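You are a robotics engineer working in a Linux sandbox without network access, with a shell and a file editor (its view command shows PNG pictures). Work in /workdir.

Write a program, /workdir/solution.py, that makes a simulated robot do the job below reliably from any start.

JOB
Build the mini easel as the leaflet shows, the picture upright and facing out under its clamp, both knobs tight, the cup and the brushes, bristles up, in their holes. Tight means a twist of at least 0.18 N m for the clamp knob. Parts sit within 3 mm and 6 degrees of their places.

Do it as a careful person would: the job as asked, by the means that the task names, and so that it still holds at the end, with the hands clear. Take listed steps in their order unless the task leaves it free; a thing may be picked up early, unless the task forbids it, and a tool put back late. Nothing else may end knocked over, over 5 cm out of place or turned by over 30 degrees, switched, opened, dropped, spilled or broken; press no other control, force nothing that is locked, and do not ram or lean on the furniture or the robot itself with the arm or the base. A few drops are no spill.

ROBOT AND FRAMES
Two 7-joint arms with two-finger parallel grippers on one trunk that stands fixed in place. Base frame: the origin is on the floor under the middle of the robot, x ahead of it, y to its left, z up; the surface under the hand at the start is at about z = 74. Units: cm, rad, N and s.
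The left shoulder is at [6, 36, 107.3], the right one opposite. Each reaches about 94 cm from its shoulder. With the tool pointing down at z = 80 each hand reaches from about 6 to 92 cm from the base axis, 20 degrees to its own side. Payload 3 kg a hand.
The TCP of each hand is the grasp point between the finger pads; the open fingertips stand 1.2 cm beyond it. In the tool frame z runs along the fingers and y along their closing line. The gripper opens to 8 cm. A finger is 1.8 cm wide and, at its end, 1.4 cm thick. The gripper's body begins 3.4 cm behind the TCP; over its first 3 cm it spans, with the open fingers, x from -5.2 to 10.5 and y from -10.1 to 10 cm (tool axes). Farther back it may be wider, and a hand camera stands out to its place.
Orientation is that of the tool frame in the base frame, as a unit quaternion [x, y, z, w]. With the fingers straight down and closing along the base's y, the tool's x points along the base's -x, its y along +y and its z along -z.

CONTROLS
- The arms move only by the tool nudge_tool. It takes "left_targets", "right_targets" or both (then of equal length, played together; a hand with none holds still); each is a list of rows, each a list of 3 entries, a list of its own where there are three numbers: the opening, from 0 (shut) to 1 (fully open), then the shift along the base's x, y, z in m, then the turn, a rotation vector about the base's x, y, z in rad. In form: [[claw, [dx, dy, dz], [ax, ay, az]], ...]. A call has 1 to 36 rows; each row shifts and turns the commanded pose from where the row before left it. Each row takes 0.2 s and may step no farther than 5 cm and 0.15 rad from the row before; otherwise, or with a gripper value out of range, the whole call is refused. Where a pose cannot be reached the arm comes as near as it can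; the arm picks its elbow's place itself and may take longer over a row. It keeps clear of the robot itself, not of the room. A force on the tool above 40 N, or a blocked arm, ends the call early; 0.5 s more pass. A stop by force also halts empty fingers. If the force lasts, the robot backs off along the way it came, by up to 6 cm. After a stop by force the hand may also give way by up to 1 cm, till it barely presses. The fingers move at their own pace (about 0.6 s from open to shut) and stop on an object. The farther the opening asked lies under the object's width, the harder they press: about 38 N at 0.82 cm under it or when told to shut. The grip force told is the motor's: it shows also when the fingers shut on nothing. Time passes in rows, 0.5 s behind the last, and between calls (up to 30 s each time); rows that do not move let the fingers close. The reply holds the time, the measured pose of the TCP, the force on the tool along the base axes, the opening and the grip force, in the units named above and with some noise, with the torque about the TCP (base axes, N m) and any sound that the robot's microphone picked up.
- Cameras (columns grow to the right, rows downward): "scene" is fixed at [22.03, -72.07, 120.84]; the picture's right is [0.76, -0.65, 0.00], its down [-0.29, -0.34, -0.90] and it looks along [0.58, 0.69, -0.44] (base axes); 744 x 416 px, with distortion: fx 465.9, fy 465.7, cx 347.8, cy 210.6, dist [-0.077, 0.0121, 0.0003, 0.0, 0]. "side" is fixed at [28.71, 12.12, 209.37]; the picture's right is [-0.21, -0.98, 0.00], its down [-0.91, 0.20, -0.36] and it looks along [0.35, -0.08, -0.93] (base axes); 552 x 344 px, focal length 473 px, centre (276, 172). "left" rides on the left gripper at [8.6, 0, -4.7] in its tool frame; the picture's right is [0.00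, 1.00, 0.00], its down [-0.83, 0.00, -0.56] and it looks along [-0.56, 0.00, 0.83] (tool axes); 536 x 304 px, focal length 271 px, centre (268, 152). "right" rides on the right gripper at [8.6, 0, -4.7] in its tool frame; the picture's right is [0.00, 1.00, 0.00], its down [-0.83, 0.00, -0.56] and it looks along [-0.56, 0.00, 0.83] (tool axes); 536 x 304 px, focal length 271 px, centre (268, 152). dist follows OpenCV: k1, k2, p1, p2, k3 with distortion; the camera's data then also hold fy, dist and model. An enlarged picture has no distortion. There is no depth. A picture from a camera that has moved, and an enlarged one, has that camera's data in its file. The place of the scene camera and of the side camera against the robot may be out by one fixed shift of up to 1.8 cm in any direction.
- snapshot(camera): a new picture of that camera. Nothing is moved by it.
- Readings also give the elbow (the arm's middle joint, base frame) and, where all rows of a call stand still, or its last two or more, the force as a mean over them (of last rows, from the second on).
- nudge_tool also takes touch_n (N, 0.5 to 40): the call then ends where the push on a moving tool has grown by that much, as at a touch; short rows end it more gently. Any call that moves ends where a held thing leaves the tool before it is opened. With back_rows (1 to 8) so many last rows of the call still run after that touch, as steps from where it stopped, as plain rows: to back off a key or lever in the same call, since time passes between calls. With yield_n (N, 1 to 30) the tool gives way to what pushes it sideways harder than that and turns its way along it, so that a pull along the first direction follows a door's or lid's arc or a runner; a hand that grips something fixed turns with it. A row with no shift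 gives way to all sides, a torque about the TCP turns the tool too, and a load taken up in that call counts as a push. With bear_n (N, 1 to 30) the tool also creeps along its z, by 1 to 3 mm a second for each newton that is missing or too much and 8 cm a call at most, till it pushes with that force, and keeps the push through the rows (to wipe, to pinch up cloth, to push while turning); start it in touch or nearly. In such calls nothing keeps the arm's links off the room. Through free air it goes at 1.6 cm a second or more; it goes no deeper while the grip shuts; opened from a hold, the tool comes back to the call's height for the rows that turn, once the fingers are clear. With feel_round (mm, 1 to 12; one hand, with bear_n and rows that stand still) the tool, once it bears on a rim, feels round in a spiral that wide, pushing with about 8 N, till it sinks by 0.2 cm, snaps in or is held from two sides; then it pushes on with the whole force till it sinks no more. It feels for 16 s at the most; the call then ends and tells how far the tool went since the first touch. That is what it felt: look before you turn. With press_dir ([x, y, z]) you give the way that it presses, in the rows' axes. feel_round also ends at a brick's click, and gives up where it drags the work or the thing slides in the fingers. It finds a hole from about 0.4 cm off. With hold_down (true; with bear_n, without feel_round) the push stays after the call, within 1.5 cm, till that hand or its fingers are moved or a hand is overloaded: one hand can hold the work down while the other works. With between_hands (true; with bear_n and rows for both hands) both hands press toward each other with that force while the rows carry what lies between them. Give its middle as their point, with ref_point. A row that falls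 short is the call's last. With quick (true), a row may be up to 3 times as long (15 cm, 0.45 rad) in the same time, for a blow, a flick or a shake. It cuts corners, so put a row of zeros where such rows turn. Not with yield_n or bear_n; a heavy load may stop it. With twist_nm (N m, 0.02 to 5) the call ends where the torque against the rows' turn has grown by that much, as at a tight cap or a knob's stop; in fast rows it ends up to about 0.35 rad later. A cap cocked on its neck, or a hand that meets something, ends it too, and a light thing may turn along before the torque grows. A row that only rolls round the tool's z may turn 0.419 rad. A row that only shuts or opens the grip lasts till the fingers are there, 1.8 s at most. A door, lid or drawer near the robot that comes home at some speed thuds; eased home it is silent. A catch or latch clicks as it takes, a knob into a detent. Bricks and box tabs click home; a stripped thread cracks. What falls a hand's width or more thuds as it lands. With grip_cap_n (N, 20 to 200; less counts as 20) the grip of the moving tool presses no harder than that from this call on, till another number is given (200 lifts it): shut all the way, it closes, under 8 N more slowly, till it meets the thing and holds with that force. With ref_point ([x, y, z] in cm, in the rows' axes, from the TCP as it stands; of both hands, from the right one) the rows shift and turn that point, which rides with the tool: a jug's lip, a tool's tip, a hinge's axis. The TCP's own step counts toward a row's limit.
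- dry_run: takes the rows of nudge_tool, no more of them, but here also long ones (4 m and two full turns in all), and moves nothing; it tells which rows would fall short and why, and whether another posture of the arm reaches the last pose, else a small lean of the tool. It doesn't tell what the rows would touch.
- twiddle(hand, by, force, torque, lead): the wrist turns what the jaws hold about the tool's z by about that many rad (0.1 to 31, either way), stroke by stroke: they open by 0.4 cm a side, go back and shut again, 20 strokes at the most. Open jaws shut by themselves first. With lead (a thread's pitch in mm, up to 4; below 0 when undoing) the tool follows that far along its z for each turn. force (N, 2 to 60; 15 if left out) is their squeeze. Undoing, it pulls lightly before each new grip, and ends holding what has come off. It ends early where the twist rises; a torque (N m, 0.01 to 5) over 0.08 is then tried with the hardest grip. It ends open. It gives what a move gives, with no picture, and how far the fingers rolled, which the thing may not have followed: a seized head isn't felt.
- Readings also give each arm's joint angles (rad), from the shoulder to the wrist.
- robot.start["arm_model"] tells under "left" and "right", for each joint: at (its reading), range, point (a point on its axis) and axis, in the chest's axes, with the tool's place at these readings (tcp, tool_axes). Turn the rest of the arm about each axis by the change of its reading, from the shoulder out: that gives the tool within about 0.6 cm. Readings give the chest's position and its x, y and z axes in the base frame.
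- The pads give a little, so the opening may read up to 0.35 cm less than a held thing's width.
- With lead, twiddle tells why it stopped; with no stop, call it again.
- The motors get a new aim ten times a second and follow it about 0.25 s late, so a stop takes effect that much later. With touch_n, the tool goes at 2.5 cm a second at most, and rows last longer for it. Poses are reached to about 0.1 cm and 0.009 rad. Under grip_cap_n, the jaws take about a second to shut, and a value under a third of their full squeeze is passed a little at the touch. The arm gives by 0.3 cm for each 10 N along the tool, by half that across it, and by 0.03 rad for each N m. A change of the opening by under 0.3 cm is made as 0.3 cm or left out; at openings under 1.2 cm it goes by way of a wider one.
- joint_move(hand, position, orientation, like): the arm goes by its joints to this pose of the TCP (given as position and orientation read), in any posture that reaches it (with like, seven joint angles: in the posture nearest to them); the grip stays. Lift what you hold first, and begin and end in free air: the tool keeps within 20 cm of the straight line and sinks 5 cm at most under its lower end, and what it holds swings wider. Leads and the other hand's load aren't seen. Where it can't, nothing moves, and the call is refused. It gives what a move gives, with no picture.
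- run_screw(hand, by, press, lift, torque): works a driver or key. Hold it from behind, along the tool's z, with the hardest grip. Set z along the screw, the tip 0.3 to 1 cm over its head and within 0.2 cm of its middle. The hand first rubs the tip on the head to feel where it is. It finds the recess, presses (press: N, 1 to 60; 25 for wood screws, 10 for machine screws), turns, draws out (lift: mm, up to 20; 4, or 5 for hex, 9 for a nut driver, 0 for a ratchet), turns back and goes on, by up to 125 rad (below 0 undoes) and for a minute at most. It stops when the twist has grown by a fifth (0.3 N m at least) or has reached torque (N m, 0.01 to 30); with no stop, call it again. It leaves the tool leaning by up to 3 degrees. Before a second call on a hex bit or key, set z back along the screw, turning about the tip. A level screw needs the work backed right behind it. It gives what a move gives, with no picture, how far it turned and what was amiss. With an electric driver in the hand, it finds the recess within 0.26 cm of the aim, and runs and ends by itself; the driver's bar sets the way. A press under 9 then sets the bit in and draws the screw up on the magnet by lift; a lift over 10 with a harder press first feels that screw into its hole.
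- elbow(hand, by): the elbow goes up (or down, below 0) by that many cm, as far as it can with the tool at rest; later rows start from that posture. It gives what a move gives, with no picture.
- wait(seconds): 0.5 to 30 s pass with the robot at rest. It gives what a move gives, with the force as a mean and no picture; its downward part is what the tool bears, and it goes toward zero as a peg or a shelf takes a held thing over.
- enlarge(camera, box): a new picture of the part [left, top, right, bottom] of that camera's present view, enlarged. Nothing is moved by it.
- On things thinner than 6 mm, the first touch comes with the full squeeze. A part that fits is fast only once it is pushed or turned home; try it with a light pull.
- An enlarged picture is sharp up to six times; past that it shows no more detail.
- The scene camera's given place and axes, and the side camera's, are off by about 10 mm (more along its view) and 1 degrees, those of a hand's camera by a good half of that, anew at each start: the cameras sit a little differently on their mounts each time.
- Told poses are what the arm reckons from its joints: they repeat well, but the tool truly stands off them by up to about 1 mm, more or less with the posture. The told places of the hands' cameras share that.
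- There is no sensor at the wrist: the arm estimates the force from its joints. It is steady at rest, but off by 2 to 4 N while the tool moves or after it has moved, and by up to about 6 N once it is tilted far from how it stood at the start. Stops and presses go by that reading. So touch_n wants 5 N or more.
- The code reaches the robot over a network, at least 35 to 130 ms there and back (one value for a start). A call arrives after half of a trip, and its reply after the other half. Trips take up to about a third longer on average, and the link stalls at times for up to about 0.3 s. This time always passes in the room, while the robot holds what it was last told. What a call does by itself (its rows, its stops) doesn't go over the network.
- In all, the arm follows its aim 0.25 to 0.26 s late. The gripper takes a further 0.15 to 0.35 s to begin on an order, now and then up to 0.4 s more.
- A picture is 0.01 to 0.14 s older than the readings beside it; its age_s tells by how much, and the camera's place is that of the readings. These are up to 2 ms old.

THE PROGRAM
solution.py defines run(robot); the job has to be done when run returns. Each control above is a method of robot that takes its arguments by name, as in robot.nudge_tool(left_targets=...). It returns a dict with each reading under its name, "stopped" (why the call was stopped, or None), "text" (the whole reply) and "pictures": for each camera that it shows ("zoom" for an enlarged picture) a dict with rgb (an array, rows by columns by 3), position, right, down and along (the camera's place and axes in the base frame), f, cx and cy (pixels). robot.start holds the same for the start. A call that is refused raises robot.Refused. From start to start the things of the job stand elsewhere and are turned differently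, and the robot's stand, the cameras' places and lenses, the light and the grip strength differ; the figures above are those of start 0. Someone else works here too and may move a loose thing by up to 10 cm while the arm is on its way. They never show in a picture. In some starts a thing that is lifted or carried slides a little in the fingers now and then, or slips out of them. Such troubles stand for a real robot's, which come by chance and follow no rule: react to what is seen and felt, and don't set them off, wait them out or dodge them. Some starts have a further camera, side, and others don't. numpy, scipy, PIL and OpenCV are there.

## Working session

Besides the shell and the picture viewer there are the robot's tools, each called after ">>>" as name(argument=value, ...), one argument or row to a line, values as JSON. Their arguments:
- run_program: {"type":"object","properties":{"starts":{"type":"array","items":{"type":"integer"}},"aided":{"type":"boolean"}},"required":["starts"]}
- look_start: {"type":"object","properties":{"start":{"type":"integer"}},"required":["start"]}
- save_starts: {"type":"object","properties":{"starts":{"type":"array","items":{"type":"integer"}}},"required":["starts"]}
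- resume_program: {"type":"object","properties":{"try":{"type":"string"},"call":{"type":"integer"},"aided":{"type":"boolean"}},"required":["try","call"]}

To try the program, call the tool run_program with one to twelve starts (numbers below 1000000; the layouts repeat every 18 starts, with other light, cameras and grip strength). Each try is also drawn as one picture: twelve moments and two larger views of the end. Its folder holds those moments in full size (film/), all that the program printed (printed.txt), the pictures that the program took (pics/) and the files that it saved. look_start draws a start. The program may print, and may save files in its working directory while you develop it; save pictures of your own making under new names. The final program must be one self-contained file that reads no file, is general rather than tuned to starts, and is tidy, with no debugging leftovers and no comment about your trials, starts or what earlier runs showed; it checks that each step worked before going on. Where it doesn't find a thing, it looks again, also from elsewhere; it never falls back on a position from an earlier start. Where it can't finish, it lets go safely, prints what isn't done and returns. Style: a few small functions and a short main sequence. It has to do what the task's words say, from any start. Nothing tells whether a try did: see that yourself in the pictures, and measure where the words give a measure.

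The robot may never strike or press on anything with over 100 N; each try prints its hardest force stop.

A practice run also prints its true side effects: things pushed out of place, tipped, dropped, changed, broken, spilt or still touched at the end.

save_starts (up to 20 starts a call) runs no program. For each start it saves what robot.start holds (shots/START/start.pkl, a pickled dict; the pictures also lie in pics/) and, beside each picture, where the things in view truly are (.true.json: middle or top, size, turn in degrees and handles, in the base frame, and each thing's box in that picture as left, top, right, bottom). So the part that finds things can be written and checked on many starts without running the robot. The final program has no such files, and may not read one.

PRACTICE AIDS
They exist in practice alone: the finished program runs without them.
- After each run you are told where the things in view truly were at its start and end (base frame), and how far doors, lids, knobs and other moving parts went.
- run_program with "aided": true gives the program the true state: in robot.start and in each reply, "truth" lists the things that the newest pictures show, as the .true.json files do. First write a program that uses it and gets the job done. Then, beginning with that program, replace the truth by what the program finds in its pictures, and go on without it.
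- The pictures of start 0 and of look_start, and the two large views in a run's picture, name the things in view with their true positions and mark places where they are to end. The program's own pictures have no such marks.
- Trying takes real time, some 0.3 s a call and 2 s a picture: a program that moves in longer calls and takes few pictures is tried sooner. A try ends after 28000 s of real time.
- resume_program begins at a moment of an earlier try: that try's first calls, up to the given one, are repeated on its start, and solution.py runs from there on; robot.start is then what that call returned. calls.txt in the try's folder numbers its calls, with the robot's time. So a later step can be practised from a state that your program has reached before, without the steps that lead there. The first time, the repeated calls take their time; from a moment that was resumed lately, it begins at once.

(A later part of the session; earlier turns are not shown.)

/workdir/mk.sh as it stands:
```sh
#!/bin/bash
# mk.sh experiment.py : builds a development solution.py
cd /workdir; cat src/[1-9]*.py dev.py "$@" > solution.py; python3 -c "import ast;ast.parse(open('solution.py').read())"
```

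```bash
cd /workdir; cat src/7_*.py; cat dev.py; cat x10.py; cat x17.py; cat brief.sh
```

```text
# ---------------------------------------------------------------- handling

PITCH, TWIST = 1.0, 0.3                             # of the knobs' thread in mm, and their tightening in N m


def check_on(arm, part):
    """Measures a part from just before the grip; it counts as lost if it is not there."""
    views, middle = [arm.look(part.skin)], part.pose @ frame(part.shape.middle)
    if part.holder is arm.partner:
        return measure(arm, part, views, LOOSE, pivot=middle, rivals=slid(part) + look_alikes(part, part.pose))
    try:
        if part.holder:
            return measure(arm, part, views, RATTLE)
        if tilt(part.pose) > 0.01:
            return measure(arm, part, views, np.divide(LOOSE, 3), pivot=middle)
        return measure(arm, part, views, rivals=[part.pose @ turned(z=pi)] * (TURNS.get(part.kind) == 2))
    except Trouble:
        part.put(NOWHERE)
        raise


def take(part, plan):
    """Looks at a part from close by, grips it and lifts it free, or has the other hand let go of it."""
    arm, grasp, giver = plan.arm, plan.grasp, plan.arm.partner
    arm.bench.use(arm)
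    part.put(plan.start, part.holder)
    arm.grip(opening_for(part))
    arm.travel(part.pose @ grasp @ shift(z=-9))
    check_on(arm, part)
    if gap(part.pose, plan.start)[1] > 0.5:
        raise Trouble(f"the {part.kind} lies the other way round")
    tool = part.pose @ grasp
    arm.go(tool @ shift(z=-4))
    if arm.feel(tool, 12) and gap(arm.pose, tool)[0] > 0.5:
        raise Trouble(f"the fingers met something at the {part.kind}")
    arm.grip(0)
    if abs(arm.width + 0.1 - HOLDS[part.kind].width) > 0.35:
        arm.grip(opening_for(part))
        raise Trouble(f"the fingers missed the {part.kind}")
    gripped = arm.pose @ shift(z=(inv(arm.pose) @ tool)[2, 3]) @ inv(grasp)
    if giver.load:
        let_go(giver, gripped, arm)
        giver.park()
    else:
        part.home = part.home if part.fallen else (part.pose, part.holder)
        part.put(gripped, arm)
        arm.go(shift(z=LIFT) @ arm.aim, step=1.0)


def let_go(arm, pose, holder=None):
    """Leaves the load at a pose and draws the hand back."""
    part = arm.load
    part.put(pose, holder)
    arm.grip(opening_for(part))
    arm.go(arm.aim @ shift(z=-7))


def move(part, plan):
    """Carries a part to another place on the table. Where it may tip there, it is sought afresh."""
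    arm, spot, fallen = plan.arm, plan.goal, part.fallen
    take(part, plan)
    with suppress(Trouble if fallen else ()):
        grasp_of(arm)
    arm.travel(shift(z=LIFT) @ spot @ inv(part.offset))
    arm.bring(shift(z=-0.4) @ spot)
    if arm.empty or (part.pose - spot)[2, 3] > 0.45:
        raise Trouble(f"the {part.kind} did not come down on the table")
    let_go(arm, NOWHERE if fallen else spot)
    if fallen:
        survey(arm.bench)


def threaded(arm):
    """Turns the knob onto its stud; tells whether the thread took, in which case a pull is felt or lifts the rail."""
    rail, rolls = arm.bench.all("rail")[0], np.linspace(0.3, 1.5, 5)
    arm.play([arm.aim @ turned(z=roll) for roll in rolls], bear_n=5)
    arm.rest()
    follow_rail(arm, 0.3)
    down, knob, rail_down = arm.aim, arm.load.pose, rail.pose
    held_back = arm.feel(down @ shift(z=-1.0))
    arm.rest()
    lift = (arm.load.pose - knob)[2, 3]
    with suppress(Trouble):
        measure(arm, rail, [arm.look(rail.skin)], (0.1, 0.1, 0.2, 0.01, 0.03, 0.01), 0.4, knob, rivals=[rail_down @ shift(z=lift)])
    rise = (rail.pose @ inv(rail_down) @ knob - knob)[2, 3]
    rail.put(rail_down, rail.holder)
    if held_back or rise > 0.45 * lift:
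        arm.feel(down @ shift(z=0.3))
        return True
    arm.play([arm.aim @ turned(z=-roll) for roll in rolls])
    return False


def peck(arm, seat, entry, release):
    """Lowers the load to where seat() tells; at a rim, tries a little to each side. Tells whether it went in."""
    part = arm.load
    for aside in [(0, 0), *polygon(6, 0.13)]:
        goal = seat() @ shift(*aside)
        for height in (entry + 0.9, entry + 0.4, release - 0.5 * (release < 1)):
            if arm.bring(goal @ shift(z=height)):
                break
        deep = (inv(goal) @ part.pose)[2, 3] < release + 0.4
        if arm.empty or deep and (part.kind != "knob" or threaded(arm)):
            return True
        arm.bring(goal @ shift(z=entry + 0.9), 25)
    arm.bring(seat() @ shift(z=entry + 2), 25)
    return False


def insert(arm, twin):
    """One try at putting the load into its seat; tells whether it went deep enough to be let go."""
    bench, part = arm.bench, arm.load
    hold = HOLDS[part.kind]
    before = shift(0, -2.5 * (part.kind == "canvas"), hold.entry + 2) @ twin @ grasp_of(arm)
    target = np.vstack(list(bearers(bench, part).values()))
    arm.travel(nearby(arm, seat_of(bench, part) @ before, lambda tool: arm.sees(tool, target, [(part.shape, tool @ part.offset)])))
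    sight(arm, part, 0.7)
    arm.travel(seat_of(bench, part) @ before)
    with suppress(Trouble):
        sight(arm, part, 0.2)
    return peck(arm, lambda: seat_of(bench, part), hold.entry, hold.release)


def tighten(arm):
    """Runs the knob in the fingers down its stud; tells whether the twist rose as asked at the end of the thread."""
    rolled = 0
    for _ in range(6):
        reply = arm.read(arm.robot.twiddle(hand=arm.name, by=31, torque=TWIST, lead=PITCH))
        arm.aim, rolled, stopped = arm.pose, rolled + reply["fingers rolled"], reply["stopped"] or ""
        if "nothing" in stopped or "torque" in stopped and rolled > 25:
            break
    return "torque" in stopped


def press_home(arm, ledge):
    """Pushes down a ledge that hangs askew on the posts, with the fingertips between them."""
    top, seat = (ledge.pose @ tool_at((0, LEDGE_HOLES, height), pi / 2, 0.75) for height in (17, 2.3))
    arm.grip(0)
    arm.travel(top)
    arm.feel(seat, 15)
    arm.go(top)
    arm.grip(3)


def mount(part, plan):
    """Takes a part, leaves it in its seat and checks that it is there."""
    arm, bench = plan.arm, plan.arm.bench
    twin = inv(bench.base.pose @ part.seat @ shift(z=HOLDS[part.kind].release)) @ plan.goal
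    take(part, plan)
    if not any(insert(arm, twin) for _ in range(3)):
        raise Trouble(f"the {part.kind} does not go in")
    fast = part.kind != "knob" or tighten(arm)
    let_go(arm, seat_of(bench, part) @ twin, bench.base)
    for _ in range(3 if part.kind == "ledge" else 1):
        if fast and seated(arm, part):
            return
        if part.kind == "ledge":
            press_home(arm, part)
    part.put(NOWHERE)
    raise Trouble(f"the {part.kind} is not in its seat")


def make_way(bench, part, site, due=True):
    """Does what is needed before one hand can take a part straight to its seat; gives the plan for that, or None."""
    for _ in range(6):
        if plan := Seating(bench, part, site).plan(part.pose):
            return plan
        if due and part.fallen and part.kind not in ("spacer", "knob", "cup") and (plans := hand_over(bench, part)):
            take(part, giving := plans[0])
            giving.arm.travel(giving.goal @ inv(part.offset))
            return plans[1]
        if not (detour := next_move(bench, part, site)):
            break
        move(*detour)
    return None


def put_back(arm):
    """Returns the load to where it stood or, failing that, lays it at a free spot or lowers it where it is."""
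    bench, part = arm.bench, arm.load
    (home, holder), around = part.home, bench.others(part)
    for spot in [home, *rests(bench, part, free_spots(bench, part, around), around)]:
        if plan := grips(bench, part, spot, around, {0: (inv(part.offset), 0)}).get((arm, 0)):
            with suppress(Trouble):
                arm.travel(shift(z=LIFT + 2) @ plan.goal @ plan.grasp)
                if spot is not home or not holder:
                    break
                if peck(arm, lambda: plan.goal, 2.6, 0):
                    return let_go(arm, plan.goal, holder)
    arm.feel(shift(z=bench.table - 0.4 - part.skin[:, 2].min()) @ arm.aim)
    return let_go(arm, NOWHERE if holder or part.fallen else part.pose)


def clear_hands(bench):
    """After a mishap: draws the hands back, empties and parks them."""
    for arm in sorted(bench.arms, key=lambda arm: arm.load is not None):
        arm.rest()
        arm.aim = arm.pose
        if arm.load and arm.empty:
            arm.load.put(NOWHERE)
        arm.play(arm.path(arm.aim, [shift(z=4) @ arm.aim if arm.load else arm.aim @ shift(z=-4)], 1.0))
        if arm.load:
            put_back(arm)
        arm.park()


# ---------------------------------------------------------------- the job

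def survey(bench):
    """Looks over the table, if need be again from elsewhere, till the place of every part is known."""
    views = []
    for stray in (0, 1, 1):
        views += bench.look_around(stray)
        bench.find_all(views)
        for part in bench.missing:
            if bench.begun and part in bench.job[1:]:
                hunt(bench, part, views)
        if not bench.missing:
            return views
    raise Trouble(f"the {bench.missing[0].kind} cannot be found")


def prepare(bench):
    """Finds the parts, and how the cameras sit on the hands."""
    for arm in bench.arms:
        arm.go(shift(z=bench.table + 38 - arm.pose[2, 3]) @ arm.pose)
    bench.arms[1].park()
    views = survey(bench)
    for arm in bench.arms[::-1]:
        calibrate(arm, bench.all("base") + bench.all("ledge") + bench.all("rail"))
    bench.find_all(views)
    if bench.missing:
        raise Trouble(f"the {bench.missing[0].kind} cannot be found")
    canvas, = bench.all("canvas")
    canvas.put(right_way_round(canvas, canvas.pose, views), canvas.holder)
    for kind in ("spacer", "knob"):
        left, right = bench.all(kind)
        left.offset, right.offset = sorted((left.offset, right.offset), key=lambda pose: -pose[1, 3])
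    bench.begun = True


def place_base(bench):
    """Stands the base where both hands can work on it, after moving what it would put out of reach."""
    site = choose_site(bench)
    for part in bench.job[1:]:
        if part.holder is None:
            make_way(bench, part, site, due=False)
    if not (plan := make_way(bench, bench.base, site)):
        raise Trouble("no hand can bring the base into reach")
    move(bench.base, plan)


def recalibrate(bench):
    for arm in (bench.busy, bench.busy.partner):
        calibrate(arm, [bench.base])


def install(bench, part):
    """Brings a part to its seat, unless it has dropped into that by itself."""
    seats = bench.base.pose @ part.seat @ twins(part)
    if any(np.less(gap(seat, part.pose), (0.6, 0.15)).all() for seat in seats):
        return part.put(part.pose, bench.base)
    if not (plan := make_way(bench, part, bench.base.pose)):
        raise Trouble(f"no hand can bring the {part.kind} to its place")
    return mount(part, plan)


def persist(step, bench, *things):
    """Does a step; after a mishap, clears the hands, looks at everything afresh and tries again."""
    for attempt in range(6):
        try:
            if attempt:
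                clear_hands(bench)
            if attempt and bench.begun:
                survey(bench)
            return step(bench, *things)
        except (Trouble, bench.busy.robot.Refused) as trouble:
            reason = trouble
            print(f"Trying again: {reason}.")
    raise Trouble(reason)


def run(robot):
    bench = Bench(robot)
    try:
        for step in (prepare, place_base, recalibrate):
            persist(step, bench)
        for part in bench.job[1:]:
            persist(install, bench, part)
    except Trouble as trouble:
        print(f"Stopped: {trouble}. Not in place:", ", ".join(p.kind for p in bench.job[1:] if p.holder is not bench.base))
        with suppress(Trouble):
            clear_hands(bench)
    with suppress(Trouble):
        bench.busy.park()


# ======== development hooks ========
import pickle, time, sys, traceback
np.set_printoptions(precision=2, suppress=True, linewidth=170)
_LOG = open('log.txt', 'w'); _N = [0]; _CALL = [0]
def say(*a):
    _print(f'[{_CALL[0]}]', *a, file=_LOG, flush=True)
_print = print
def six(T): return np.r_[T[:3, 3], np.degrees(turn_of(T))]
def overlay(view, items, blockers=(), k=1.5):
    im = cv2.resize(view.rgb[..., ::-1], None, fx=k, fy=k, interpolation=cv2.INTER_CUBIC)
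    for (shape, pose), col in zip(items, [(255, 0, 255), (0, 255, 255), (255, 255, 0)] * 9):
        P = apply(pose, shape.outline(apply(inv(pose), view.camera[:3, 3]))[0])
        P = P[view.shows(P, [(shape, pose), *blockers])]
        for u in view.pixels(apply(inv(view.camera), P)):
            cv2.circle(im, tuple(np.round(((u + 0.5) * k - 0.5) * 8).astype(int).tolist()), 9, col, -1, cv2.LINE_AA, 3)
    return im
_fit = fit; _FITS = []
def fit(shape, pose, views, *a, **k):
    out, share = _fit(shape, pose, views, *a, **k); _FITS.append('%.2f/%.0f' % (share.mean(), (share - 0.3).sum()))
    if k.get('calibrate'): say('  calib share %.2f' % share.mean())
    return out, share
_measure = globals().get('measure')
def measure(arm, part, views, *a, **k):
    _FITS.clear(); before = part.pose; _N[0] += 1
    try: return _measure(arm, part, views, *a, **k)
    finally:
        say(f'  fit#{_N[0]} {part.kind}', 'held' if part.holder is arm else '', ' '.join(_FITS), 'moved', six(inv(before) @ part.pose), 'at', part.pose[:3, 3])
        ims = [overlay(v, [(part.shape, part.pose)], outlines(arm.bench.others(part))) for v in views[:3]]
        cv2.imwrite(f'fit{_N[0]:03d}_{part.kind}.jpg', np.vstack(ims), [1, 85])
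class Spy:
    def __init__(s, r): s._r = r; s.start = r.start; s.Refused = r.Refused; s.truth = r.start.get('truth')
    def __getattr__(s, n):
        f = getattr(s._r, n)
        def call(**k):
            rep = f(**k); _CALL[0] += 1
            if rep.get('truth') is not None: s.truth = rep['truth']
            extra = [l for l in rep['text'].split('\n') if not l.startswith(('left_', 'right_', 't:', 'chest', 'taken')) and 'joints allow' not in l and 'of its own' not in l and 'every row' not in l and n != 'elbow' and 'stops so far' not in l and 'arm so far' not in l and not l.startswith('stopped')]
            if (rep['stopped'] and 'as much as was asked' not in rep['stopped']) or extra: say('   >', n, {a: b for a, b in k.items() if 'targets' not in a}, (rep['stopped'] or '')[:110], [e[:300] for e in extra])
            return rep
        return call
NAMES = {'easel base': 'base', 'easel post': 'post', 'spacer block': 'spacer', 'stubby brush': 'brush', 'canvas ledge': 'ledge', 'posy canvas': 'canvas', 'canvas clamp': 'clamp', 'top rail': 'rail', 'dipping cup': 'cup', 'clamp knob': 'knob', 'canvas holder': 'stand', 'parts holder': 'rack', 'easel leaflet': 'leaflet'}
def true_poses(truth):
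    out = {}
    for t in truth: out.setdefault(NAMES.get(t['name'], t['name']), []).append(frame((*t['centre'][:2], t['foot_top_z'][0]), (0, 0, np.radians(t['yaw']))))
    return out
def tell(robot, *kinds):
    for t in robot.truth or []:
        if NAMES.get(t['name']) in kinds or (not kinds and t['tilt'] > 13 and 'leaflet' not in t['name']): say('   TRUE', NAMES.get(t['name']), t['centre'], 'yaw', t['yaw'], 'tilt', t['tilt'], t['foot_top_z'])

SCENE = {}; ROBOT = [None]
def scene_zoom(P, rad, cam='scene'):
    p = SCENE[cam]
    v = apply(inv(camera_pose(p)), P); u = p['f'] * v[:2] / v[2] + [p['cx'], p['cy']]; h = p['f'] * rad / v[2]
    size = np.array(p['size']); half = np.array([h * size[0] / size[1], h]); half = np.minimum(half, size / 2 - 1); u = np.clip(u, half + 0.01, size - half - 0.01)
    return ROBOT[0].enlarge(camera=cam, box=np.r_[u - half, u + half].tolist())['pictures']['zoom']['rgb']
def snap(name, P, rad): cv2.imwrite(f'z{_CALL[0]:04d}_{name}.jpg', scene_zoom(P, rad)[..., ::-1])
class Packer(pickle.Pickler):
    def persistent_id(s, o):
        if isinstance(o, type) and o.__name__ in ('Bench', 'Arm', 'Part', 'View', 'Shape', 'Plan'): return ('g', o.__name__)
        if o is NOWHERE: return ('g', 'NOWHERE')
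        if isinstance(o, Spy): return ('robot', 0)
        if isinstance(o, Shape): return next((('shape', k) for k, v in SHAPES.items() if v is o), None)
        if isinstance(o, np.ndarray) and o.ndim == 3 and o.dtype == 'f4' and o.shape[2] == 3 and o.size > 99999: return ('none', 0)
class Unpacker(pickle.Unpickler):
    def persistent_load(s, p): return globals()[p[1]] if p[0] == 'g' else ROBOT[0] if p[0] == 'robot' else SHAPES[p[1]] if p[0] == 'shape' else None
def save(bench, name, loud=True, **more):
    with open(name + '.pkl', 'wb') as f: Packer(f).dump(dict(scene=SCENE, call=_CALL[0], n=_N[0], bench=bench, truth=ROBOT[0].truth, **more))
    loud and say('SAVED', name)
def unpack(path):
    d = Unpacker(open(path, 'rb')).load()
    for v in d.get('views', ()): v.image = cv2.GaussianBlur(np.sqrt(v.rgb.astype('f4') / 255), (0, 0), 0.7)
    return d
def restore(robot, path):
    ROBOT[0] = robot; d = unpack(path); SCENE.update(d['scene']); _CALL[0], _N[0] = d['call'], d['n']
    return d['bench']
def hook(name, before=None, after=None):
    owner, _, attr = name.rpartition('.'); space = globals()[owner] if owner else None
    f = getattr(space, attr) if owner else globals()[name]
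    def g(*a, **k):
        if before: before(*a, **k)
        r = f(*a, **k)
        if after: after(r, *a, **k)
        return r
    setattr(space, attr, g) if owner else globals().__setitem__(name, g)
def traced(f):
    def g(robot):
        robot = ROBOT[0] = Spy(robot); globals()['print'] = lambda *a: say('PRINT', *a)
        if 'scene' in robot.start['pictures']:
            p = robot.start['pictures']['scene']; SCENE['scene'] = dict({k: v for k, v in p.items() if k != 'rgb'}, size=p['rgb'].shape[1::-1])
        try: f(robot)
        except Exception:
            say(*[f'{t.name}:{t.lineno}' for t in traceback.extract_tb(sys.exc_info()[2]) if t.name != 'g'], repr(sys.exc_info()[1])); sys.stdout.write(traceback.format_exc().split('\n')[-2][-150:])
    return g
def state(p): return p.kind + (' none' if p.offset is NOWHERE else ' at %s tilt %.0f' % (p.middle.round(1), np.degrees(tilt(p.pose))))
def near_truth(p):
    ts = [t for t in ROBOT[0].truth or [] if NAMES.get(t['name']) == p.kind]
    return [(t['centre'], t['tilt']) for t in sorted(ts, key=lambda t: norm(p.middle - t['centre']))[:1 + (p.offset is NOWHERE)]]
hook('take', lambda part, plan: say('TAKE', part.kind, plan.arm.name, 'merit %.2f' % plan.merit, 'from', plan.start[:2, 3], 'tilt %.0f' % np.degrees(tilt(plan.start)), 'to', plan.goal[:3, 3], 'tilt %.0f' % np.degrees(tilt(plan.goal)), 'tool z', (plan.start @ plan.grasp)[:3, 2], (plan.goal @ plan.grasp)[:3, 2]),
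     lambda r, part, plan: say('  width', plan.arm.width, 'F', plan.arm.force))
hook('calibrate', None, lambda r, arm, parts: say('  mount', arm.name, six(inv(arm.told_mount) @ arm.mount)))
hook('Arm.bring', None, lambda r, arm, seat, *a: say('  bring', 'TOUCH' if r else '', six(inv(seat) @ arm.load.pose), 'F', arm.force))
hook('Bench.find_all', None, lambda r, b, v: say('found', [(p.kind, *p.pose[:2, 3].round(1).tolist(), round(np.degrees(heading(p.pose)))) for p in b.parts if p.holder is None], 'missing', [p.kind for p in b.missing]))
hook('sight', None, lambda r, arm, part, reach: on_posts(part) and say('  tips', *[apply(inv(RISER) @ p.offset, (0, 0, POST_TIP)) for p in standing_posts(arm.bench)]))
hook('take', lambda part, plan: save(plan.arm.bench, 't%d' % _CALL[0], False))
hook('place_base', lambda b: save(b, 's0'))
hook('install', lambda b, part: save(b, 's%d_%d' % (b.job.index(part), _CALL[0])), lambda r, b, part: ('scene' in SCENE and snap(part.kind, apply(b.base.pose, (0, 2, 13)), 15), tell(ROBOT[0], part.kind)))
hook('seated', None, lambda r, arm, part: say('  SEATED', part.kind, r))
hook('clear_hands', lambda b: (save(b, 'c%d' % _CALL[0]), say('  clear', [(a.load and a.load.kind, a.width) for a in b.arms], b.busy.pose[:3, 3]), snap('trouble', b.busy.pose[:3, 3] * (1, 1, 0) + (0, 0, 85), 25)))
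hook('threaded', None, lambda r, arm: say('  THREADED', r))
hook('hunt', lambda b, part, views: save(b, 'h%d' % _CALL[0], False, part=part, views=views))
hook('hand_over', None, lambda r, b, part: say('  HANDOVER', r is not None))
hook('let_go', lambda arm, pose, holder=None: isinstance(holder, Arm) and snap('handover', arm.pose[:3, 3], 25))
_VIEWS = []
hook('views_around', None, lambda r, *a: _VIEWS.__setitem__(slice(None), r))
def inspected(r, b, part, guesses):
    say('INSPECT', len(guesses), 'guesses', len(_VIEWS), 'views', apply(guesses[0], part.shape.middle), '->', state(part), near_truth(part), 'fits', *sorted(_FITS[-5:])[:-3:-1]); _FITS.clear()
    save(b, 'i%d' % _CALL[0], False, part=part, views=_VIEWS, guesses=guesses)
    if _VIEWS: cv2.imwrite(f'i{_CALL[0]:04d}_{part.kind}.jpg', np.vstack([overlay(v, [(part.shape, guesses[0] if part.offset is NOWHERE else part.pose)], outlines(b.others(part)), 1) for v in _VIEWS[:3]]), [1, 85])
hook('inspect', None, inspected)
def _fail_fast(b):
    try: return _survey(b)
    except Trouble as t: raise RuntimeError(str(t))
_survey = survey; survey = _fail_fast
run = traced(run)

# practice: the fingers let chosen parts fall once, somewhere on the way to the seat
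import os
_dice = None
KINDS = globals().get('KINDS', ('post', 'spacer', 'ledge', 'clamp', 'rail', 'knob', 'cup', 'brush')); CHANCE = globals().get('CHANCE', 0.5); _DONE = set()
_insert = insert
def insert(arm, twin):
    global _dice; _dice = _dice or np.random.default_rng(int(abs(arm.bench.base.pose[0, 3]) * 1e6))
    part = arm.load
    if part.kind in KINDS and id(part) not in _DONE:
        _DONE.add(id(part))
        if _dice.random() < CHANCE:
            goal = seat_of(arm.bench, part) @ shift(z=HOLDS[part.kind].entry + 2) @ twin @ inv(part.offset)
            poses = arm.path(arm.aim, arm.route(goal), 3.0); k = _dice.integers(1, len(poses))
            arm.play(poses[:k]); say('DROP', state(part))
            arm.claw = (arm.width + 1.2) / 8; arm.play(poses[k:k + 3]); arm.rest(); arm.grip(0)
            raise Trouble('practice drop')
    return _insert(arm, twin)
run = traced(run)
#!/bin/bash
# brief.sh runs/NNN_start* : the notable lines of each log
for d in "$@"; do echo "== $d: $(grep -c TAKE $d/log.txt) takes, $(tail -1 $d/calls.txt)"; python3 - $d/log.txt <<'PY'
import sys,re
last=''
for l in open(sys.argv[1]):
    l=re.sub(' +',' ',l.strip()); m=re.search(r'fit#\d+ (\w+) held.*moved \[ ?(\S+) (\S+) (\S+) (\S+) (\S+) (\S+?) ?\]',l)
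    if 'TAKE' in l: last=l.split()[2]
    if m:
        v=[float(x) for x in m.groups()[1:]]
        if v[2]<-0.3 or max(map(abs,v[3:]))>3 or abs(v[0])>0.5: print('  slide',l.split()[0],l.split()[1],m.group(1),v)
    elif 'practice drop' in l or ('arm so far' in l and 'leant' not in l): pass
    elif any(k in l for k in ('PRINT','Trouble(','Error(','Refused(','False','DROP','INSPECT')) or (' > ' in l and 'twiddle' not in l and 'thud' not in l) or ('TAKE' in l and int(re.search(r'tilt (\d+)',l).group(1))>13): print(' ',l[:230])
PY
done 2>&1 | head -${N:-70}
```

```bash
cd /workdir; ./mk.sh x10.py; cat t8.py; cat off.py; ls runs | tail -15
```

```text
__name__='x'; exec(open('t6.py').read())
def found(n):
    d,b,views=load(n); f=pickle.load(open(f'/workdir/runs/found{n}.pkl','rb')); b.bare,b.wall=f['bare'],f['wall']
    for p,pose in zip(b.parts,f['poses']):
        if p.holder is None: p.put(pose)
    for k in ('spacer','knob'):
        a,c=b.all(k)
        if a.pose[1,3]<c.pose[1,3]: a.offset,c.offset=c.offset,a.offset
    return b
def ready(b,part,site,out):
    for _ in range(4):
        if plan:=Seating(b,part,site).plan(part.pose): return plan
        m=next_move(b,part,site)
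        if not m: out.append('none:'+part.kind); return None
        mover,plan=m; out.append('%s>(%.0f,%.0f)%s'%(mover.kind,*plan.goal[:2,3],'' if mover is part else '*')); mover.put(plan.goal)
    raise Trouble('loop '+part.kind)
for n in map(int,sys.argv[1:]):
    b=found(n); t0=time.time(); site=choose_site(b); t1=time.time(); out=[]
    try:
        for p in b.job[1:]:
            if p.holder is None: ready(b,p,site,out)
        out.append('|')
        for p in b.job:
            plan=ready(b,p,site,out)
            if not plan: raise Trouble(p.kind)
            out.append('%s%s%.1f'%(p.kind[:2],plan.arm.name[0].upper(),plan.merit)); p.put(site@p.seat,b.base if p is not b.base else None)
    except Trouble as t: out.append('FAIL '+str(t))
    print(n,'%.0f/%.0fs'%(t1-t0,time.time()-t1),site[:2,3],' '.join(out))
import os, json; _cwd=os.getcwd(); os.makedirs('/tmp/o',exist_ok=True); os.chdir('/tmp/o')
exec(open(os.environ.get('SOL','/workdir/solution.py')).read()); os.chdir(_cwd)
def picture(path):
    p=json.load(open(path+'.json')); p=p.get('camera',p) if 'position' not in p else p
    p['rgb']=cv2.imread(path+'.png')[...,::-1].copy(); return p
class Rb:
    def __init__(s,n): s.start=pickle.load(open(f'/workdir/shots/{n}/start.pkl','rb'))
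found21.pkl
found22.pkl
found23.pkl
found24.pkl
found25.pkl
found26.pkl
found27.pkl
found28.pkl
found29.pkl
found30.pkl
found31.pkl
found32.pkl
found33.pkl
found34.pkl
found35.pkl
```

```bash
cd /workdir; (timeout 560 python3 t8.py 18 19 20 21 22 23 24 25 26 > /tmp/a.txt 2>&1 &) ; timeout 560 python3 t8.py 27 28 29 30 31 32 33 34 35 > /tmp/b.txt 2>&1; sleep 5; cat /tmp/a.txt /tmp/b.txt | cut -c1-260
```

```text
18 23/6s [58.  4.] spacer>(58,48) knob>(74,52) | baL0.6 poL0.9 poL0.9 spL0.6 spL0.7 leL0.7 caR0.5 clR0.6 raR0.5 knL0.8 knR0.6 cuL0.8 brL0.8 brL0.5
19 32/5s [58.  0.] spacer>(54,36) cup>(66,-52) | baR1.0 poL0.9 poL0.9 spL0.6 spL0.5 leL0.8 caR0.6 clR0.7 raL0.8 knL0.8 knR0.8 cuR0.8 brL0.8 brL0.4
20 18/8s [58.  4.] cup>(42,52)* knob>(78,32) knob>(58,-40) | baL1.0 poL0.9 poL1.0 spL0.6 spL0.7 leL0.4 caR0.6 clL0.8 raL0.9 knL0.8 knR0.8 cuL0.7 brL0.9 brL0.5
21 25/4s [58. -8.] knob>(46,-52) | baL1.0 poL0.7 poL0.9 spR0.7 spR0.5 leL0.4 caR0.6 clR0.7 raR0.7 knR0.8 knR0.7 cuR0.8 brL0.9 brR0.6
22 28/10s [58. -4.] ledge>(54,48) knob>(58,-44) | baR0.7 poL0.9 poL1.0 spL0.4 spR0.7 leL0.8 caR0.6 clR0.7 raR0.8 knL0.7 knR0.8 cuR0.8 brL0.9 brR0.7
23 23/8s [54.  8.] spacer>(66,-36) cup>(54,-44)* knob>(46,-8) | baL1.0 poL0.8 poL1.0 spL0.6 spR0.7 leL0.8 caR0.6 clR0.7 raL0.9 knL0.7 knL0.8 cuR0.8 brL0.9 brL0.4
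24 30/6s [46.  8.] spacer>(50,-36) cup>(66,-36) | baL1.0 poL0.9 poL1.0 spL0.7 spR0.6 leL0.7 caR0.6 clR0.7 raL0.9 knL0.7 knL0.8 cuR0.8 brL0.9 brL0.4
25 29/6s [58.  0.] cup>(54,-48)* knob>(70,-52) | baR1.0 poL0.9 poL0.9 spL0.6 spR0.6 leL0.8 caR0.6 clR0.8 raL0.9 knL0.8 knR0.8 cuR0.8 brL0.8 brL0.4
26 41/4s [58. -4.] spacer>(50,-52) | baL1.0 poL0.9 poL1.0 spL0.6 spR0.6 leR0.6 caR0.6 clR0.5 raR0.7 knL0.8 knR0.7 cuL0.8 brL0.8 brL0.4
27 27/8s [58.  4.] rail>(46,-20) knob>(66,52) knob>(50,-40) | baL1.0 poL0.6 poL0.9 spL0.7 spL0.6 leL0.7 caR0.6 clL0.8 raL0.9 knL0.8 knR0.8 cuL0.8 brL0.7 brL0.5
28 30/12s [58.  8.] spacer>(62,36) ledge>(78,48) cup>(74,-48)* rail>(50,-20) | baR0.5 poL0.9 poL0.9 spL0.6 spL0.7 leL0.8 caR0.6 clR0.4 raL0.9 knL0.7 knL0.7 cuR0.8 brL0.7 brL0.4
29 34/12s [58.  8.] none:clamp knob>(42,0) | baL1.0 poL0.9 poL1.0 spL0.6 spR0.7 leL0.7 caR0.6 clamp>(54,-24) clL0.6 raL0.9 knL0.7 knL0.8 cuR0.8 brL0.9 brL0.6
30 28/3s [54. -4.] | baL1.0 poL0.9 poL1.0 spR0.7 spL0.6 leL0.7 caR0.6 clL0.8 raR0.7 knR0.8 knR0.7 cuL0.8 brL0.8 brL0.4
31 28/4s [54.  4.] cup>(62,-44) | baL0.7 poL0.9 poL1.0 spL0.6 spL0.7 leL0.8 caR0.6 clR0.8 raR0.8 knL0.7 knL0.8 cuR0.8 brL0.9 brL0.4
32 16/18s [58. -4.] ledge>(66,52) clamp>(78,-48) knob>(54,-24) cup>(58,28) | baR0.5 poL0.7 poL1.0 spL0.6 spR0.7 leL0.8 caR0.4 clR0.8 raR0.9 knL0.8 knR0.8 cuL0.8 brL0.9 brL0.4
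33 27/4s [58.  0.] knob>(58,-44) | baL0.8 poL0.9 poL1.0 spL0.7 spR0.6 leL0.4 caR0.6 clR0.6 raL0.9 knL0.8 knR0.8 cuL0.8 brL0.8 brL0.4
34 22/2s [58.  4.] | baL1.0 poL0.9 poL1.0 spL0.6 spR0.7 leL0.7 caR0.6 clR0.7 raL0.9 knL0.8 knR0.8 cuR0.8 brL0.8 brL0.5
35 38/11s [58. -4.] clamp>(50,-44) cup>(42,36) | baL1.0 poL0.9 poL1.0 spR0.7 spR0.7 leL0.7 caR0.6 clR0.7 raR0.7 knL0.8 knR0.7 cuL0.7 brL0.9 brR0.7
```

>>> run_program(
  starts=[39,41,42,44,50,51,52,53],
  aided=true,
)

```text
start 39: the program ran to its end; ended at 1436 s after 700 calls; force stops 0; side effects: none; picture: runs/047_start39/film.png
truly, at the start (base frame, cm): easel base middle [62.2, -11.7, 76.7], turned 16.0 degrees; easel post middle [66.1, 27.4, 85.7], turned -88.0 degrees; spacer block middle [39.3, 19.2, 75.1], turned -116.0 degrees; stubby brush middle [66.4, 16.9, 81.1], turned -88.0 degrees; easel post middle [66.3, 21.9, 85.7], turned -88.0 degrees; spacer block middle [44.0, 8.9, 75.1], turned 153.0 degrees; stubby brush middle [66.6, 12.4, 81.1], turned -88.0 degrees; canvas ledge middle [44.4, 34.7, 74.9], turned -96.0 degrees; posy canvas middle [68.6, -36.6, 80.1], turned -94.0 degrees; canvas clamp middle [56.9, -34.8, 74.8], turned -93.0 degrees; top rail middle [40.2, -33.8, 74.6], turned 71.0 degrees; dipping cup middle [44.4, -0.2, 76.4], turned -89.0 degrees; clamp knob middle [82.1, -4.9, 74.9], turned 96.0 degrees; clamp knob middle [49.7, 10.1, 74.9], turned 83.0 degrees; parts holder middle [66.4, 19.9, 75.5], turned -88.0 degrees; canvas holder middle [68.6, -36.6, 75.3], turned -94.0 degrees
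truly, at the end (base frame, cm): easel base middle [57.8, -7.7, 76.7], turned -92.0 degrees; easel post middle [62.4, -13.8, 86.8], turned -2.0 degrees; spacer block middle [61.6, -1.8, 80.2], turned 179.0 degrees; stubby brush middle [52.0, 0.5, 82.1], turned 179.0 degrees; easel post middle [62.7, -1.9, 86.8], turned 179.0 degrees; spacer block middle [61.2, -13.8, 80.2], turned 88.0 degrees; stubby brush middle [51.9, -4.1, 82.1], turned -31.0 degrees; canvas ledge middle [60.8, -7.8, 82.4], turned -92.0 degrees; posy canvas middle [61.2, -7.9, 88.2], turned -92.0 degrees; canvas clamp middle [63.1, -7.9, 93.8], turned -92.0 degrees; top rail middle [64.5, -7.9, 96.6], turned 88.0 degrees; dipping cup middle [51.6, -13.7, 77.8], turned -91.0 degrees; clamp knob middle [64.5, -13.9, 98.2], turned -102.0 degrees; clamp knob middle [64.9, -2.0, 98.2], turned 39.0 degrees

start 41: the program ran to its end; ended at 1795 s after 951 calls; force stops 0; side effects: none; picture: runs/047_start41/film.png
truly, at the start (base frame, cm): easel base middle [68.0, 18.3, 76.7], turned -178.0 degrees; easel post middle [78.0, 48.2, 85.7], turned -85.0 degrees; spacer block middle [50.3, 17.5, 75.1], turned -108.0 degrees; stubby brush middle [78.9, 37.7, 81.1], turned -85.0 degrees; easel post middle [78.5, 42.7, 85.7], turned -85.0 degrees; spacer block middle [43.7, 36.8, 75.1], turned -141.0 degrees; stubby brush middle [79.3, 33.2, 81.1], turned -85.0 degrees; canvas ledge middle [58.3, 40.4, 74.9], turned 77.0 degrees; posy canvas middle [70.9, -14.9, 80.1], turned -90.0 degrees; canvas clamp middle [61.6, -13.0, 74.8], turned -90.0 degrees; top rail middle [51.1, -22.3, 74.6], turned 99.0 degrees; dipping cup middle [72.1, 4.9, 76.4], turned 64.0 degrees;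 clamp knob middle [60.0, 4.5, 74.9], turned 83.0 degrees; clamp knob middle [45.5, 29.5, 74.9], turned -157.0 degrees; parts holder middle [78.6, 40.7, 75.5], turned -85.0 degrees
truly, at the end (base frame, cm): easel base middle [54.0, 8.0, 76.7], turned -90.0 degrees; easel post middle [58.8, 2.0, 86.8], turned 0.0 degrees; spacer block middle [57.6, 2.0, 80.2], turned 0.0 degrees; stubby brush middle [48.0, 16.0, 82.1], turned -179.0 degrees; easel post middle [58.8, 14.0, 86.8], turned -180.0 degrees; spacer block middle [57.6, 14.0, 80.2], turned -180.0 degrees; stubby brush middle [48.0, 11.5, 82.1], turned -59.0 degrees; canvas ledge middle [56.9, 8.0, 82.4], turned -90.0 degrees; posy canvas middle [57.4, 8.1, 88.2], turned -90.0 degrees; canvas clamp middle [59.2, 8.1, 93.8], turned -90.0 degrees; top rail middle [60.7, 8.1, 96.6], turned 90.0 degrees; dipping cup middle [48.0, 1.9, 77.8], turned 155.0 degrees; clamp knob middle [60.9, 2.0, 98.2], turned 151.0 degrees; clamp knob middle [60.9, 14.0, 98.2], turned 87.0 degrees

start 42: the program ran to its end; ended at 1634 s after 848 calls; force stops 0; side effects: none; picture: runs/047_start42/film.png
truly, at the start (base frame, cm): easel base middle [61.4, 14.6, 76.7], turned -92.0 degrees; easel post middle [69.4, 50.0, 85.7], turned -67.0 degrees; spacer block middle [75.4, 20.5, 75.1], turned -121.0 degrees; stubby brush middle [73.6, 40.4, 81.1], turned -67.0 degrees; easel post middle [71.6, 45.0, 85.7], turned -67.0 degrees; spacer block middle [45.5, 11.7, 75.1], turned -107.0 degrees; stubby brush middle [75.4, 36.3, 81.1], turned -67.0 degrees; canvas ledge middle [45.9, 52.2, 74.9], turned 88.0 degrees; posy canvas middle [67.8, -17.3, 80.1], turned -118.0 degrees; canvas clamp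 middle [56.9, -15.3, 74.8], turned -90.0 degrees; top rail middle [42.5, -15.8, 74.6], turned 129.0 degrees; dipping cup middle [45.7, -1.1, 76.4], turned 132.0 degrees; clamp knob middle [42.6, 40.1, 74.9], turned -64.0 degrees; clamp knob middle [59.1, 34.2, 74.9], turned -73.0 degrees; canvas holder middle [67.8, -17.3, 75.3], turned -118.0 degrees; easel leaflet middle [87.4, -21.7, 87.3], turned -83.0 degrees
truly, at the end (base frame, cm): easel base middle [58.3, 8.1, 76.7], turned -92.0 degrees; easel post middle [62.9, 1.9, 86.8], turned -2.0 degrees; spacer block middle [62.1, 14.0, 80.2], turned -92.0 degrees; stubby brush middle [52.6, 16.2, 82.1], turned 177.0 degrees; easel post middle [63.3, 13.9, 86.8], turned 177.0 degrees; spacer block middle [61.8, 1.9, 80.2], turned -92.0 degrees; stubby brush middle [52.5, 11.7, 82.1], turned -33.0 degrees; canvas ledge middle [61.3, 8.0, 82.4], turned -92.0 degrees; posy canvas middle [61.7, 7.9, 88.2], turned -92.0 degrees; canvas clamp middle [63.5, 7.9, 93.8], turned -92.0 degrees; top rail middle [65.0, 7.8, 96.6], turned 88.0 degrees; dipping cup middle [52.1, 2.0, 77.8], turned 133.0 degrees; clamp knob middle [65.3, 13.8, 98.2], turned -125.0 degrees; clamp knob middle [65.0, 1.9, 98.2], turned 169.0 degrees

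start 44: the program ran to its end; ended at 1414 s after 700 calls; force stops 0; side effects: none; picture: runs/047_start44/film.png
truly, at the start (base frame, cm): easel base middle [64.3, -7.6, 76.7], turned -21.0 degrees; easel post middle [73.6, 23.7, 85.7], turned -61.0 degrees; spacer block middle [38.5, 5.7, 75.1], turned 176.0 degrees; stubby brush middle [78.6, 14.4, 81.1], turned -61.0 degrees; easel post middle [76.2, 18.8, 85.7], turned -61.0 degrees; spacer block middle [48.3, -7.9, 75.1], turned 99.0 degrees; stubby brush middle [80.8, 10.5, 81.1], turned -61.0 degrees; canvas ledge middle [56.7, 16.9, 74.9], turned 136.0 degrees; posy canvas middle [67.5, -33.1, 80.1], turned -99.0 degrees; canvas clamp middle [57.7, -32.6, 74.8], turned 90.0 degrees; top rail middle [44.1, -33.2, 74.6], turned -131.0 degrees; dipping cup middle [39.3, -6.2, 76.4], turned 100.0 degrees; clamp knob middle [53.1, 31.6, 74.9], turned 68.0 degrees; clamp knob middle [43.0, -16.7, 74.9], turned -144.0 degrees; canvas holder middle [67.5, -33.1, 75.3], turned -99.0 degrees; parts holder middle [77.2, 17.1, 75.5], turned -61.0 degrees
truly, at the end (base frame, cm): easel base middle [58.2, -4.0, 76.7], turned -90.0 degrees; easel post middle [63.0, -10.0, 86.8], turned -1.0 degrees; spacer block middle [61.7, 2.0, 80.2], turned -90.0 degrees; stubby brush middle [52.2, 3.9, 82.1], turned -60.0 degrees; easel post middle [62.9, 2.0, 86.8], turned 179.0 degrees; spacer block middle [61.8, -10.0, 80.2], turned 90.0 degrees; stubby brush middle [52.1, -0.6, 82.1], turned 31.0 degrees; canvas ledge middle [61.2, -4.0, 82.4], turned -90.0 degrees; posy canvas middle [61.5, -4.1, 88.2], turned -90.0 degrees; canvas clamp middle [63.3, -4.0, 93.8], turned -90.0 degrees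; top rail middle [64.8, -4.0, 96.6], turned -90.0 degrees; dipping cup middle [52.2, -10.3, 77.8], turned 160.0 degrees; clamp knob middle [64.9, 2.0, 98.2], turned -67.0 degrees; clamp knob middle [65.0, -10.0, 98.2], turned -169.0 degrees

start 50: the program ran to its end; ended at 1667 s after 860 calls; force stops 0; side effects: none; picture: runs/047_start50/film.png
truly, at the start (base frame, cm): easel base middle [77.1, 6.2, 76.7], turned -136.0 degrees; easel post middle [78.1, 39.6, 85.7], turned -104.0 degrees; spacer block middle [49.4, 17.5, 75.1], turned 13.0 degrees; stubby brush middle [75.5, 29.5, 81.1], turned -104.0 degrees; easel post middle [76.7, 34.3, 85.7], turned -104.0 degrees; spacer block middle [48.9, 40.4, 75.1], turned -58.0 degrees; stubby brush middle [74.4, 25.1, 81.1], turned -104.0 degrees; canvas ledge middle [64.6, 31.7, 74.9], turned 95.0 degrees; posy canvas middle [82.1, -18.6, 80.1], turned -105.0 degrees; canvas clamp middle [72.4, -24.6, 74.8], turned -90.0 degrees; top rail middle [61.8, -30.3, 74.6], turned -110.0 degrees; dipping cup middle [49.8, -1.0, 76.4], turned 63.0 degrees; clamp knob middle [54.9, 13.0, 74.9], turned 145.0 degrees; clamp knob middle [60.4, 2.5, 74.9], turned -166.0 degrees; canvas holder middle [82.1, -18.6, 75.3], turned -105.0 degrees; parts holder middle [76.2, 32.4, 75.5], turned -104.0 degrees
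truly, at the end (base frame, cm): easel base middle [57.9, -4.0, 76.7], turned -89.0 degrees; easel post middle [62.7, -9.9, 86.8], turned 0.0 degrees; spacer block middle [61.5, -9.9, 80.2], turned -90.0 degrees; stubby brush middle [51.8, 4.0, 82.1], turned 151.0 degrees; easel post middle [62.5, 2.1, 86.8], turned 179.0 degrees; spacer block middle [61.4, 2.1, 80.2], turned 1.0 degrees; stubby brush middle [51.9, -0.5, 82.1], turned -119.0 degrees; canvas ledge middle [60.8, -3.9, 82.4], turned -89.0 degrees; posy canvas middle [61.1, -3.9, 88.2], turned -90.0 degrees; canvas clamp middle [63.0, -3.9, 93.8], turned -89.0 degrees; top rail middle [64.5, -3.9, 96.6], turned -90.0 degrees; dipping cup middle [51.9, -10.2, 77.8], turned 94.0 degrees; clamp knob middle [64.6, 2.1, 98.2], turned 77.0 degrees; clamp knob middle [64.7, -9.9, 98.2], turned -174.0 degrees

start 51: the program ran to its end; ended at 1633 s after 810 calls; force stops 0; side effects: none; picture: runs/047_start51/film.png
truly, at the start (base frame, cm): easel base middle [65.7, 6.6, 76.7], turned 79.0 degrees; easel post middle [59.9, 39.0, 85.7], turned -67.0 degrees; spacer block middle [45.7, -4.5, 75.1], turned -20.0 degrees; stubby brush middle [64.0, 29.3, 81.1], turned -67.0 degrees; easel post middle [62.1, 33.9, 85.7], turned -67.0 degrees; spacer block middle [51.5, 15.0, 75.1], turned 6.0 degrees; stubby brush middle [65.8, 25.2, 81.1], turned -67.0 degrees; canvas ledge middle [40.9, 36.4, 74.9], turned 96.0 degrees; posy canvas middle [67.3, -21.7, 80.1], turned -114.0 degrees; canvas clamp middle [52.9, -22.7, 74.8], turned 108.0 degrees; top rail middle [40.8, -26.1, 74.6], turned -116.0 degrees; dipping cup middle [37.2, -6.0, 76.4], turned 176.0 degrees; clamp knob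 middle [44.2, 1.2, 74.9], turned 131.0 degrees; clamp knob middle [72.4, -9.7, 74.9], turned -115.0 degrees; canvas holder middle [67.3, -21.7, 75.3], turned -114.0 degrees; parts holder middle [62.9, 32.1, 75.5], turned -67.0 degrees
truly, at the end (base frame, cm): easel base middle [58.0, -0.1, 76.7], turned -91.0 degrees; easel post middle [62.7, -6.1, 86.8], turned -1.0 degrees; spacer block middle [61.5, -6.1, 80.2], turned 179.0 degrees; stubby brush middle [52.2, 8.0, 82.1], turned -61.0 degrees; easel post middle [62.9, 5.8, 86.8], turned 178.0 degrees; spacer block middle [61.7, 5.9, 80.2], turned 89.0 degrees; stubby brush middle [52.1, 3.5, 82.1], turned 29.0 degrees; canvas ledge middle [61.0, -0.1, 82.4], turned -91.0 degrees; posy canvas middle [61.4, -0.2, 88.2], turned -91.0 degrees; canvas clamp middle [63.2, -0.2, 93.8], turned -91.0 degrees; top rail middle [64.7, -0.2, 96.6], turned -91.0 degrees; dipping cup middle [52.1, -6.2, 77.8], turned -125.0 degrees; clamp knob middle [64.9, 5.8, 98.2], turned -13.0 degrees; clamp knob middle [64.8, -6.1, 98.2], turned 153.0 degrees

start 52: the program ran to its end; ended at 1398 s after 679 calls; force stops 0; side effects: none; picture: runs/047_start52/film.png
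truly, at the start (base frame, cm): easel base middle [63.6, 5.6, 76.7], turned 18.0 degrees; easel post middle [74.1, 35.7, 85.7], turned -51.0 degrees; spacer block middle [50.5, 29.2, 75.1], turned 176.0 degrees; stubby brush middle [80.6, 27.5, 81.1], turned -51.0 degrees; easel post middle [77.5, 31.4, 85.7], turned -51.0 degrees; spacer block middle [51.9, 22.4, 75.1], turned -90.0 degrees; stubby brush middle [83.5, 24.0, 81.1], turned -51.0 degrees; canvas ledge middle [57.8, 45.5, 74.9], turned -161.0 degrees; posy canvas middle [71.3, -17.4, 80.1], turned -109.0 degrees; canvas clamp middle [61.3, -26.9, 74.8], turned -89.0 degrees; top rail middle [54.0, -21.5, 74.6], turned -99.0 degrees; dipping cup middle [44.3, 7.2, 76.4], turned 167.0 degrees; clamp knob middle [46.9, -10.6, 74.9], turned -117.0 degrees; clamp knob middle [53.8, 35.0, 74.9], turned -171.0 degrees; canvas holder middle [71.3, -17.4, 75.3], turned -109.0 degrees; parts holder middle [78.8, 29.8, 75.5], turned -51.0 degrees
truly, at the end (base frame, cm): easel base middle [58.2, 4.1, 76.7], turned -91.0 degrees; easel post middle [62.8, -2.0, 86.8], turned -2.0 degrees; spacer block middle [61.9, 10.0, 80.2], turned -91.0 degrees; stubby brush middle [52.4, 12.2, 82.1], turned -63.0 degrees; easel post middle [63.1, 9.9, 86.8], turned 177.0 degrees; spacer block middle [61.6, -2.0, 80.2], turned 178.0 degrees; stubby brush middle [52.3, 7.7, 82.1], turned -4.0 degrees; canvas ledge middle [61.2, 4.0, 82.4], turned -91.0 degrees; posy canvas middle [61.5, 3.9, 88.2], turned -91.0 degrees; canvas clamp middle [63.3, 3.9, 93.8], turned -91.0 degrees; top rail middle [64.8, 3.9, 96.6], turned -91.0 degrees; dipping cup middle [52.0, -1.9, 77.8], turned 165.0 degrees; clamp knob middle [64.8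, -2.1, 98.2], turned -101.0 degrees; clamp knob middle [65.1, 9.9, 98.2], turned 69.0 degrees

start 53: the program ran to its end; ended at 1450 s after 728 calls; force stops 0; side effects: none; picture: runs/047_start53/film.png
truly, at the start (base frame, cm): easel base middle [70.2, 7.7, 76.7], turned 174.0 degrees; easel post middle [64.2, 40.8, 85.7], turned -112.0 degrees; spacer block middle [35.6, 14.7, 75.1], turned -93.0 degrees; stubby brush middle [60.3, 31.1, 81.1], turned -112.0 degrees; easel post middle [62.1, 35.7, 85.7], turned -112.0 degrees; spacer block middle [33.5, 24.1, 75.1], turned 60.0 degrees; stubby brush middle [58.6, 27.0, 81.1], turned -112.0 degrees; canvas ledge middle [48.1, 13.8, 74.9], turned 19.0 degrees; posy canvas middle [60.8, -28.2, 80.1], turned -97.0 degrees; canvas clamp middle [48.2, -35.4, 74.8], turned 79.0 degrees; top rail middle [42.2, -15.0, 74.6], turned 97.0 degrees; dipping cup middle [51.7, -7.9, 76.4], turned -145.0 degrees; clamp knob middle [34.7, -17.8, 74.9], turned 85.0 degrees; clamp knob middle [40.2, -0.7, 74.9], turned 86.0 degrees; parts holder middle [61.4, 33.9, 75.5], turned -112.0 degrees; canvas holder middle [60.8, -28.2, 75.3], turned -97.0 degrees
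truly, at the end (base frame, cm): easel base middle [57.8, -4.0, 76.7], turned -90.0 degrees; easel post middle [62.6, -9.9, 86.8], turned -1.0 degrees; spacer block middle [61.4, -10.0, 80.2], turned -90.0 degrees; stubby brush middle [51.8, 4.0, 82.1], turned 150.0 degrees; easel post middle [62.6, 2.0, 86.8], turned 179.0 degrees; spacer block middle [61.4, 2.0, 80.2], turned 1.0 degrees; stubby brush middle [51.9, -0.5, 82.1], turned -118.0 degrees; canvas ledge middle [60.8, -4.0, 82.4], turned -90.0 degrees; posy canvas middle [61.1, -4.0, 88.2], turned -90.0 degrees; canvas clamp middle [63.0, -4.0, 93.8], turned -90.0 degrees; top rail middle [64.4, -4.0, 96.6], turned 90.0 degrees; dipping cup middle [51.9, -10.1, 77.8], turned -115.0 degrees; clamp knob middle [64.6, -9.9, 98.2], turned 118.0 degrees; clamp knob middle [64.6, 2.0, 98.2], turned -9.0 degrees
```

```bash
cd /workdir; N=90 ./brief.sh runs/047_*; grep -h "hardest\|leant" runs/047_*/printed.txt | head; cat runs/047_start41/printed.txt | head -5
```

```text
== runs/047_start39: 15 takes, 700 1436.3 s wait
== runs/047_start41: 18 takes, 951 1795.4 s wait
  [126] > nudge_tool {} stopped in row 13 (right hand): the held thing left the tool; the commanded pose is now the measured one []
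  [126] PRINT Trying again: the right hand did not arrive: stopped in row 13 (right hand): the held thing left the tool; the commanded pose is now the measured one.
  [211] INSPECT 1 guesses 6 views [72.11 4.82 76.4 ] -> cup at [72.1 4.9 76.4] tilt 0 [([72.1, 4.9, 76.4], 0)] fits 0.75/365 0.21/-82
  [238] INSPECT 6 guesses 6 views [ 49.2 -11.97 75.4 ] -> spacer at [ 49.2 -11.9 75.1] tilt 0 [([49.2, -11.8, 75.1], 0)] fits 0.71/485 0.52/239
  slide [581] fit#51 clamp [0.02, 0.02, -0.37, -0.01, -0.43, 0.19]
  [758] > nudge_tool {} stopped in row 5 (right hand): the held thing left the tool; the commanded pose is now the measured one []
  [758] PRINT Trying again: the right hand did not arrive: stopped in row 5 (right hand): the held thing left the tool; the commanded pose is now the measured one.
  [846] INSPECT 13 guesses 6 views [ 52.23 -41.7 76.96] -> cup at [ 52.2 -41.7 76.4] tilt 0 [([52.2, -41.7, 76.4], 0)] fits 0.84/439 0.21/-84
== runs/047_start42: 15 takes, 848 1633.8 s wait
  slide [520] fit#52 clamp [-0.01, -0.0, -0.71, 0.01, -0.22, -0.2]
  slide [758] fit#93 cup [0.02, 0.0, -0.76, 0.17, -0.19, 0.0]
== runs/047_start44: 15 takes, 700 1414.4 s wait
== runs/047_start50: 19 takes, 860 1666.8 s wait
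  [322] PRINT Trying again: the fingers missed the spacer.
  [410] INSPECT 9 guesses 6 views [55.62 33.4 75.23] -> spacer at [55.6 33.4 75.1] tilt 0 [([55.7, 33.4, 75.1], 0)] fits 0.80/638 0.52/266
== runs/047_start51: 16 takes, 810 1632.7 s wait
  [483] > nudge_tool {} stopped in row 8 (left hand): the held thing left the tool; the commanded pose is now the measured one []
  [483] PRINT Trying again: the left hand did not arrive: stopped in row 8 (left hand): the held thing left the tool; the commanded pose is now the measured one.
  [571] INSPECT 1 guesses 6 views [ 40.83 -26.16 74.6 ] -> rail at [ 41. -26.1 74.6] tilt 0 [([41.0, -26.1, 74.6], 0)] fits 0.56/309 0.56/305
== runs/047_start52: 14 takes, 679 1398.0 s wait
== runs/047_start53: 16 takes, 728 1449.6 s wait
  slide [311] fit#18 spacer [0.04, -0.09, -1.7, -0.09, 0.21, 0.09]
```

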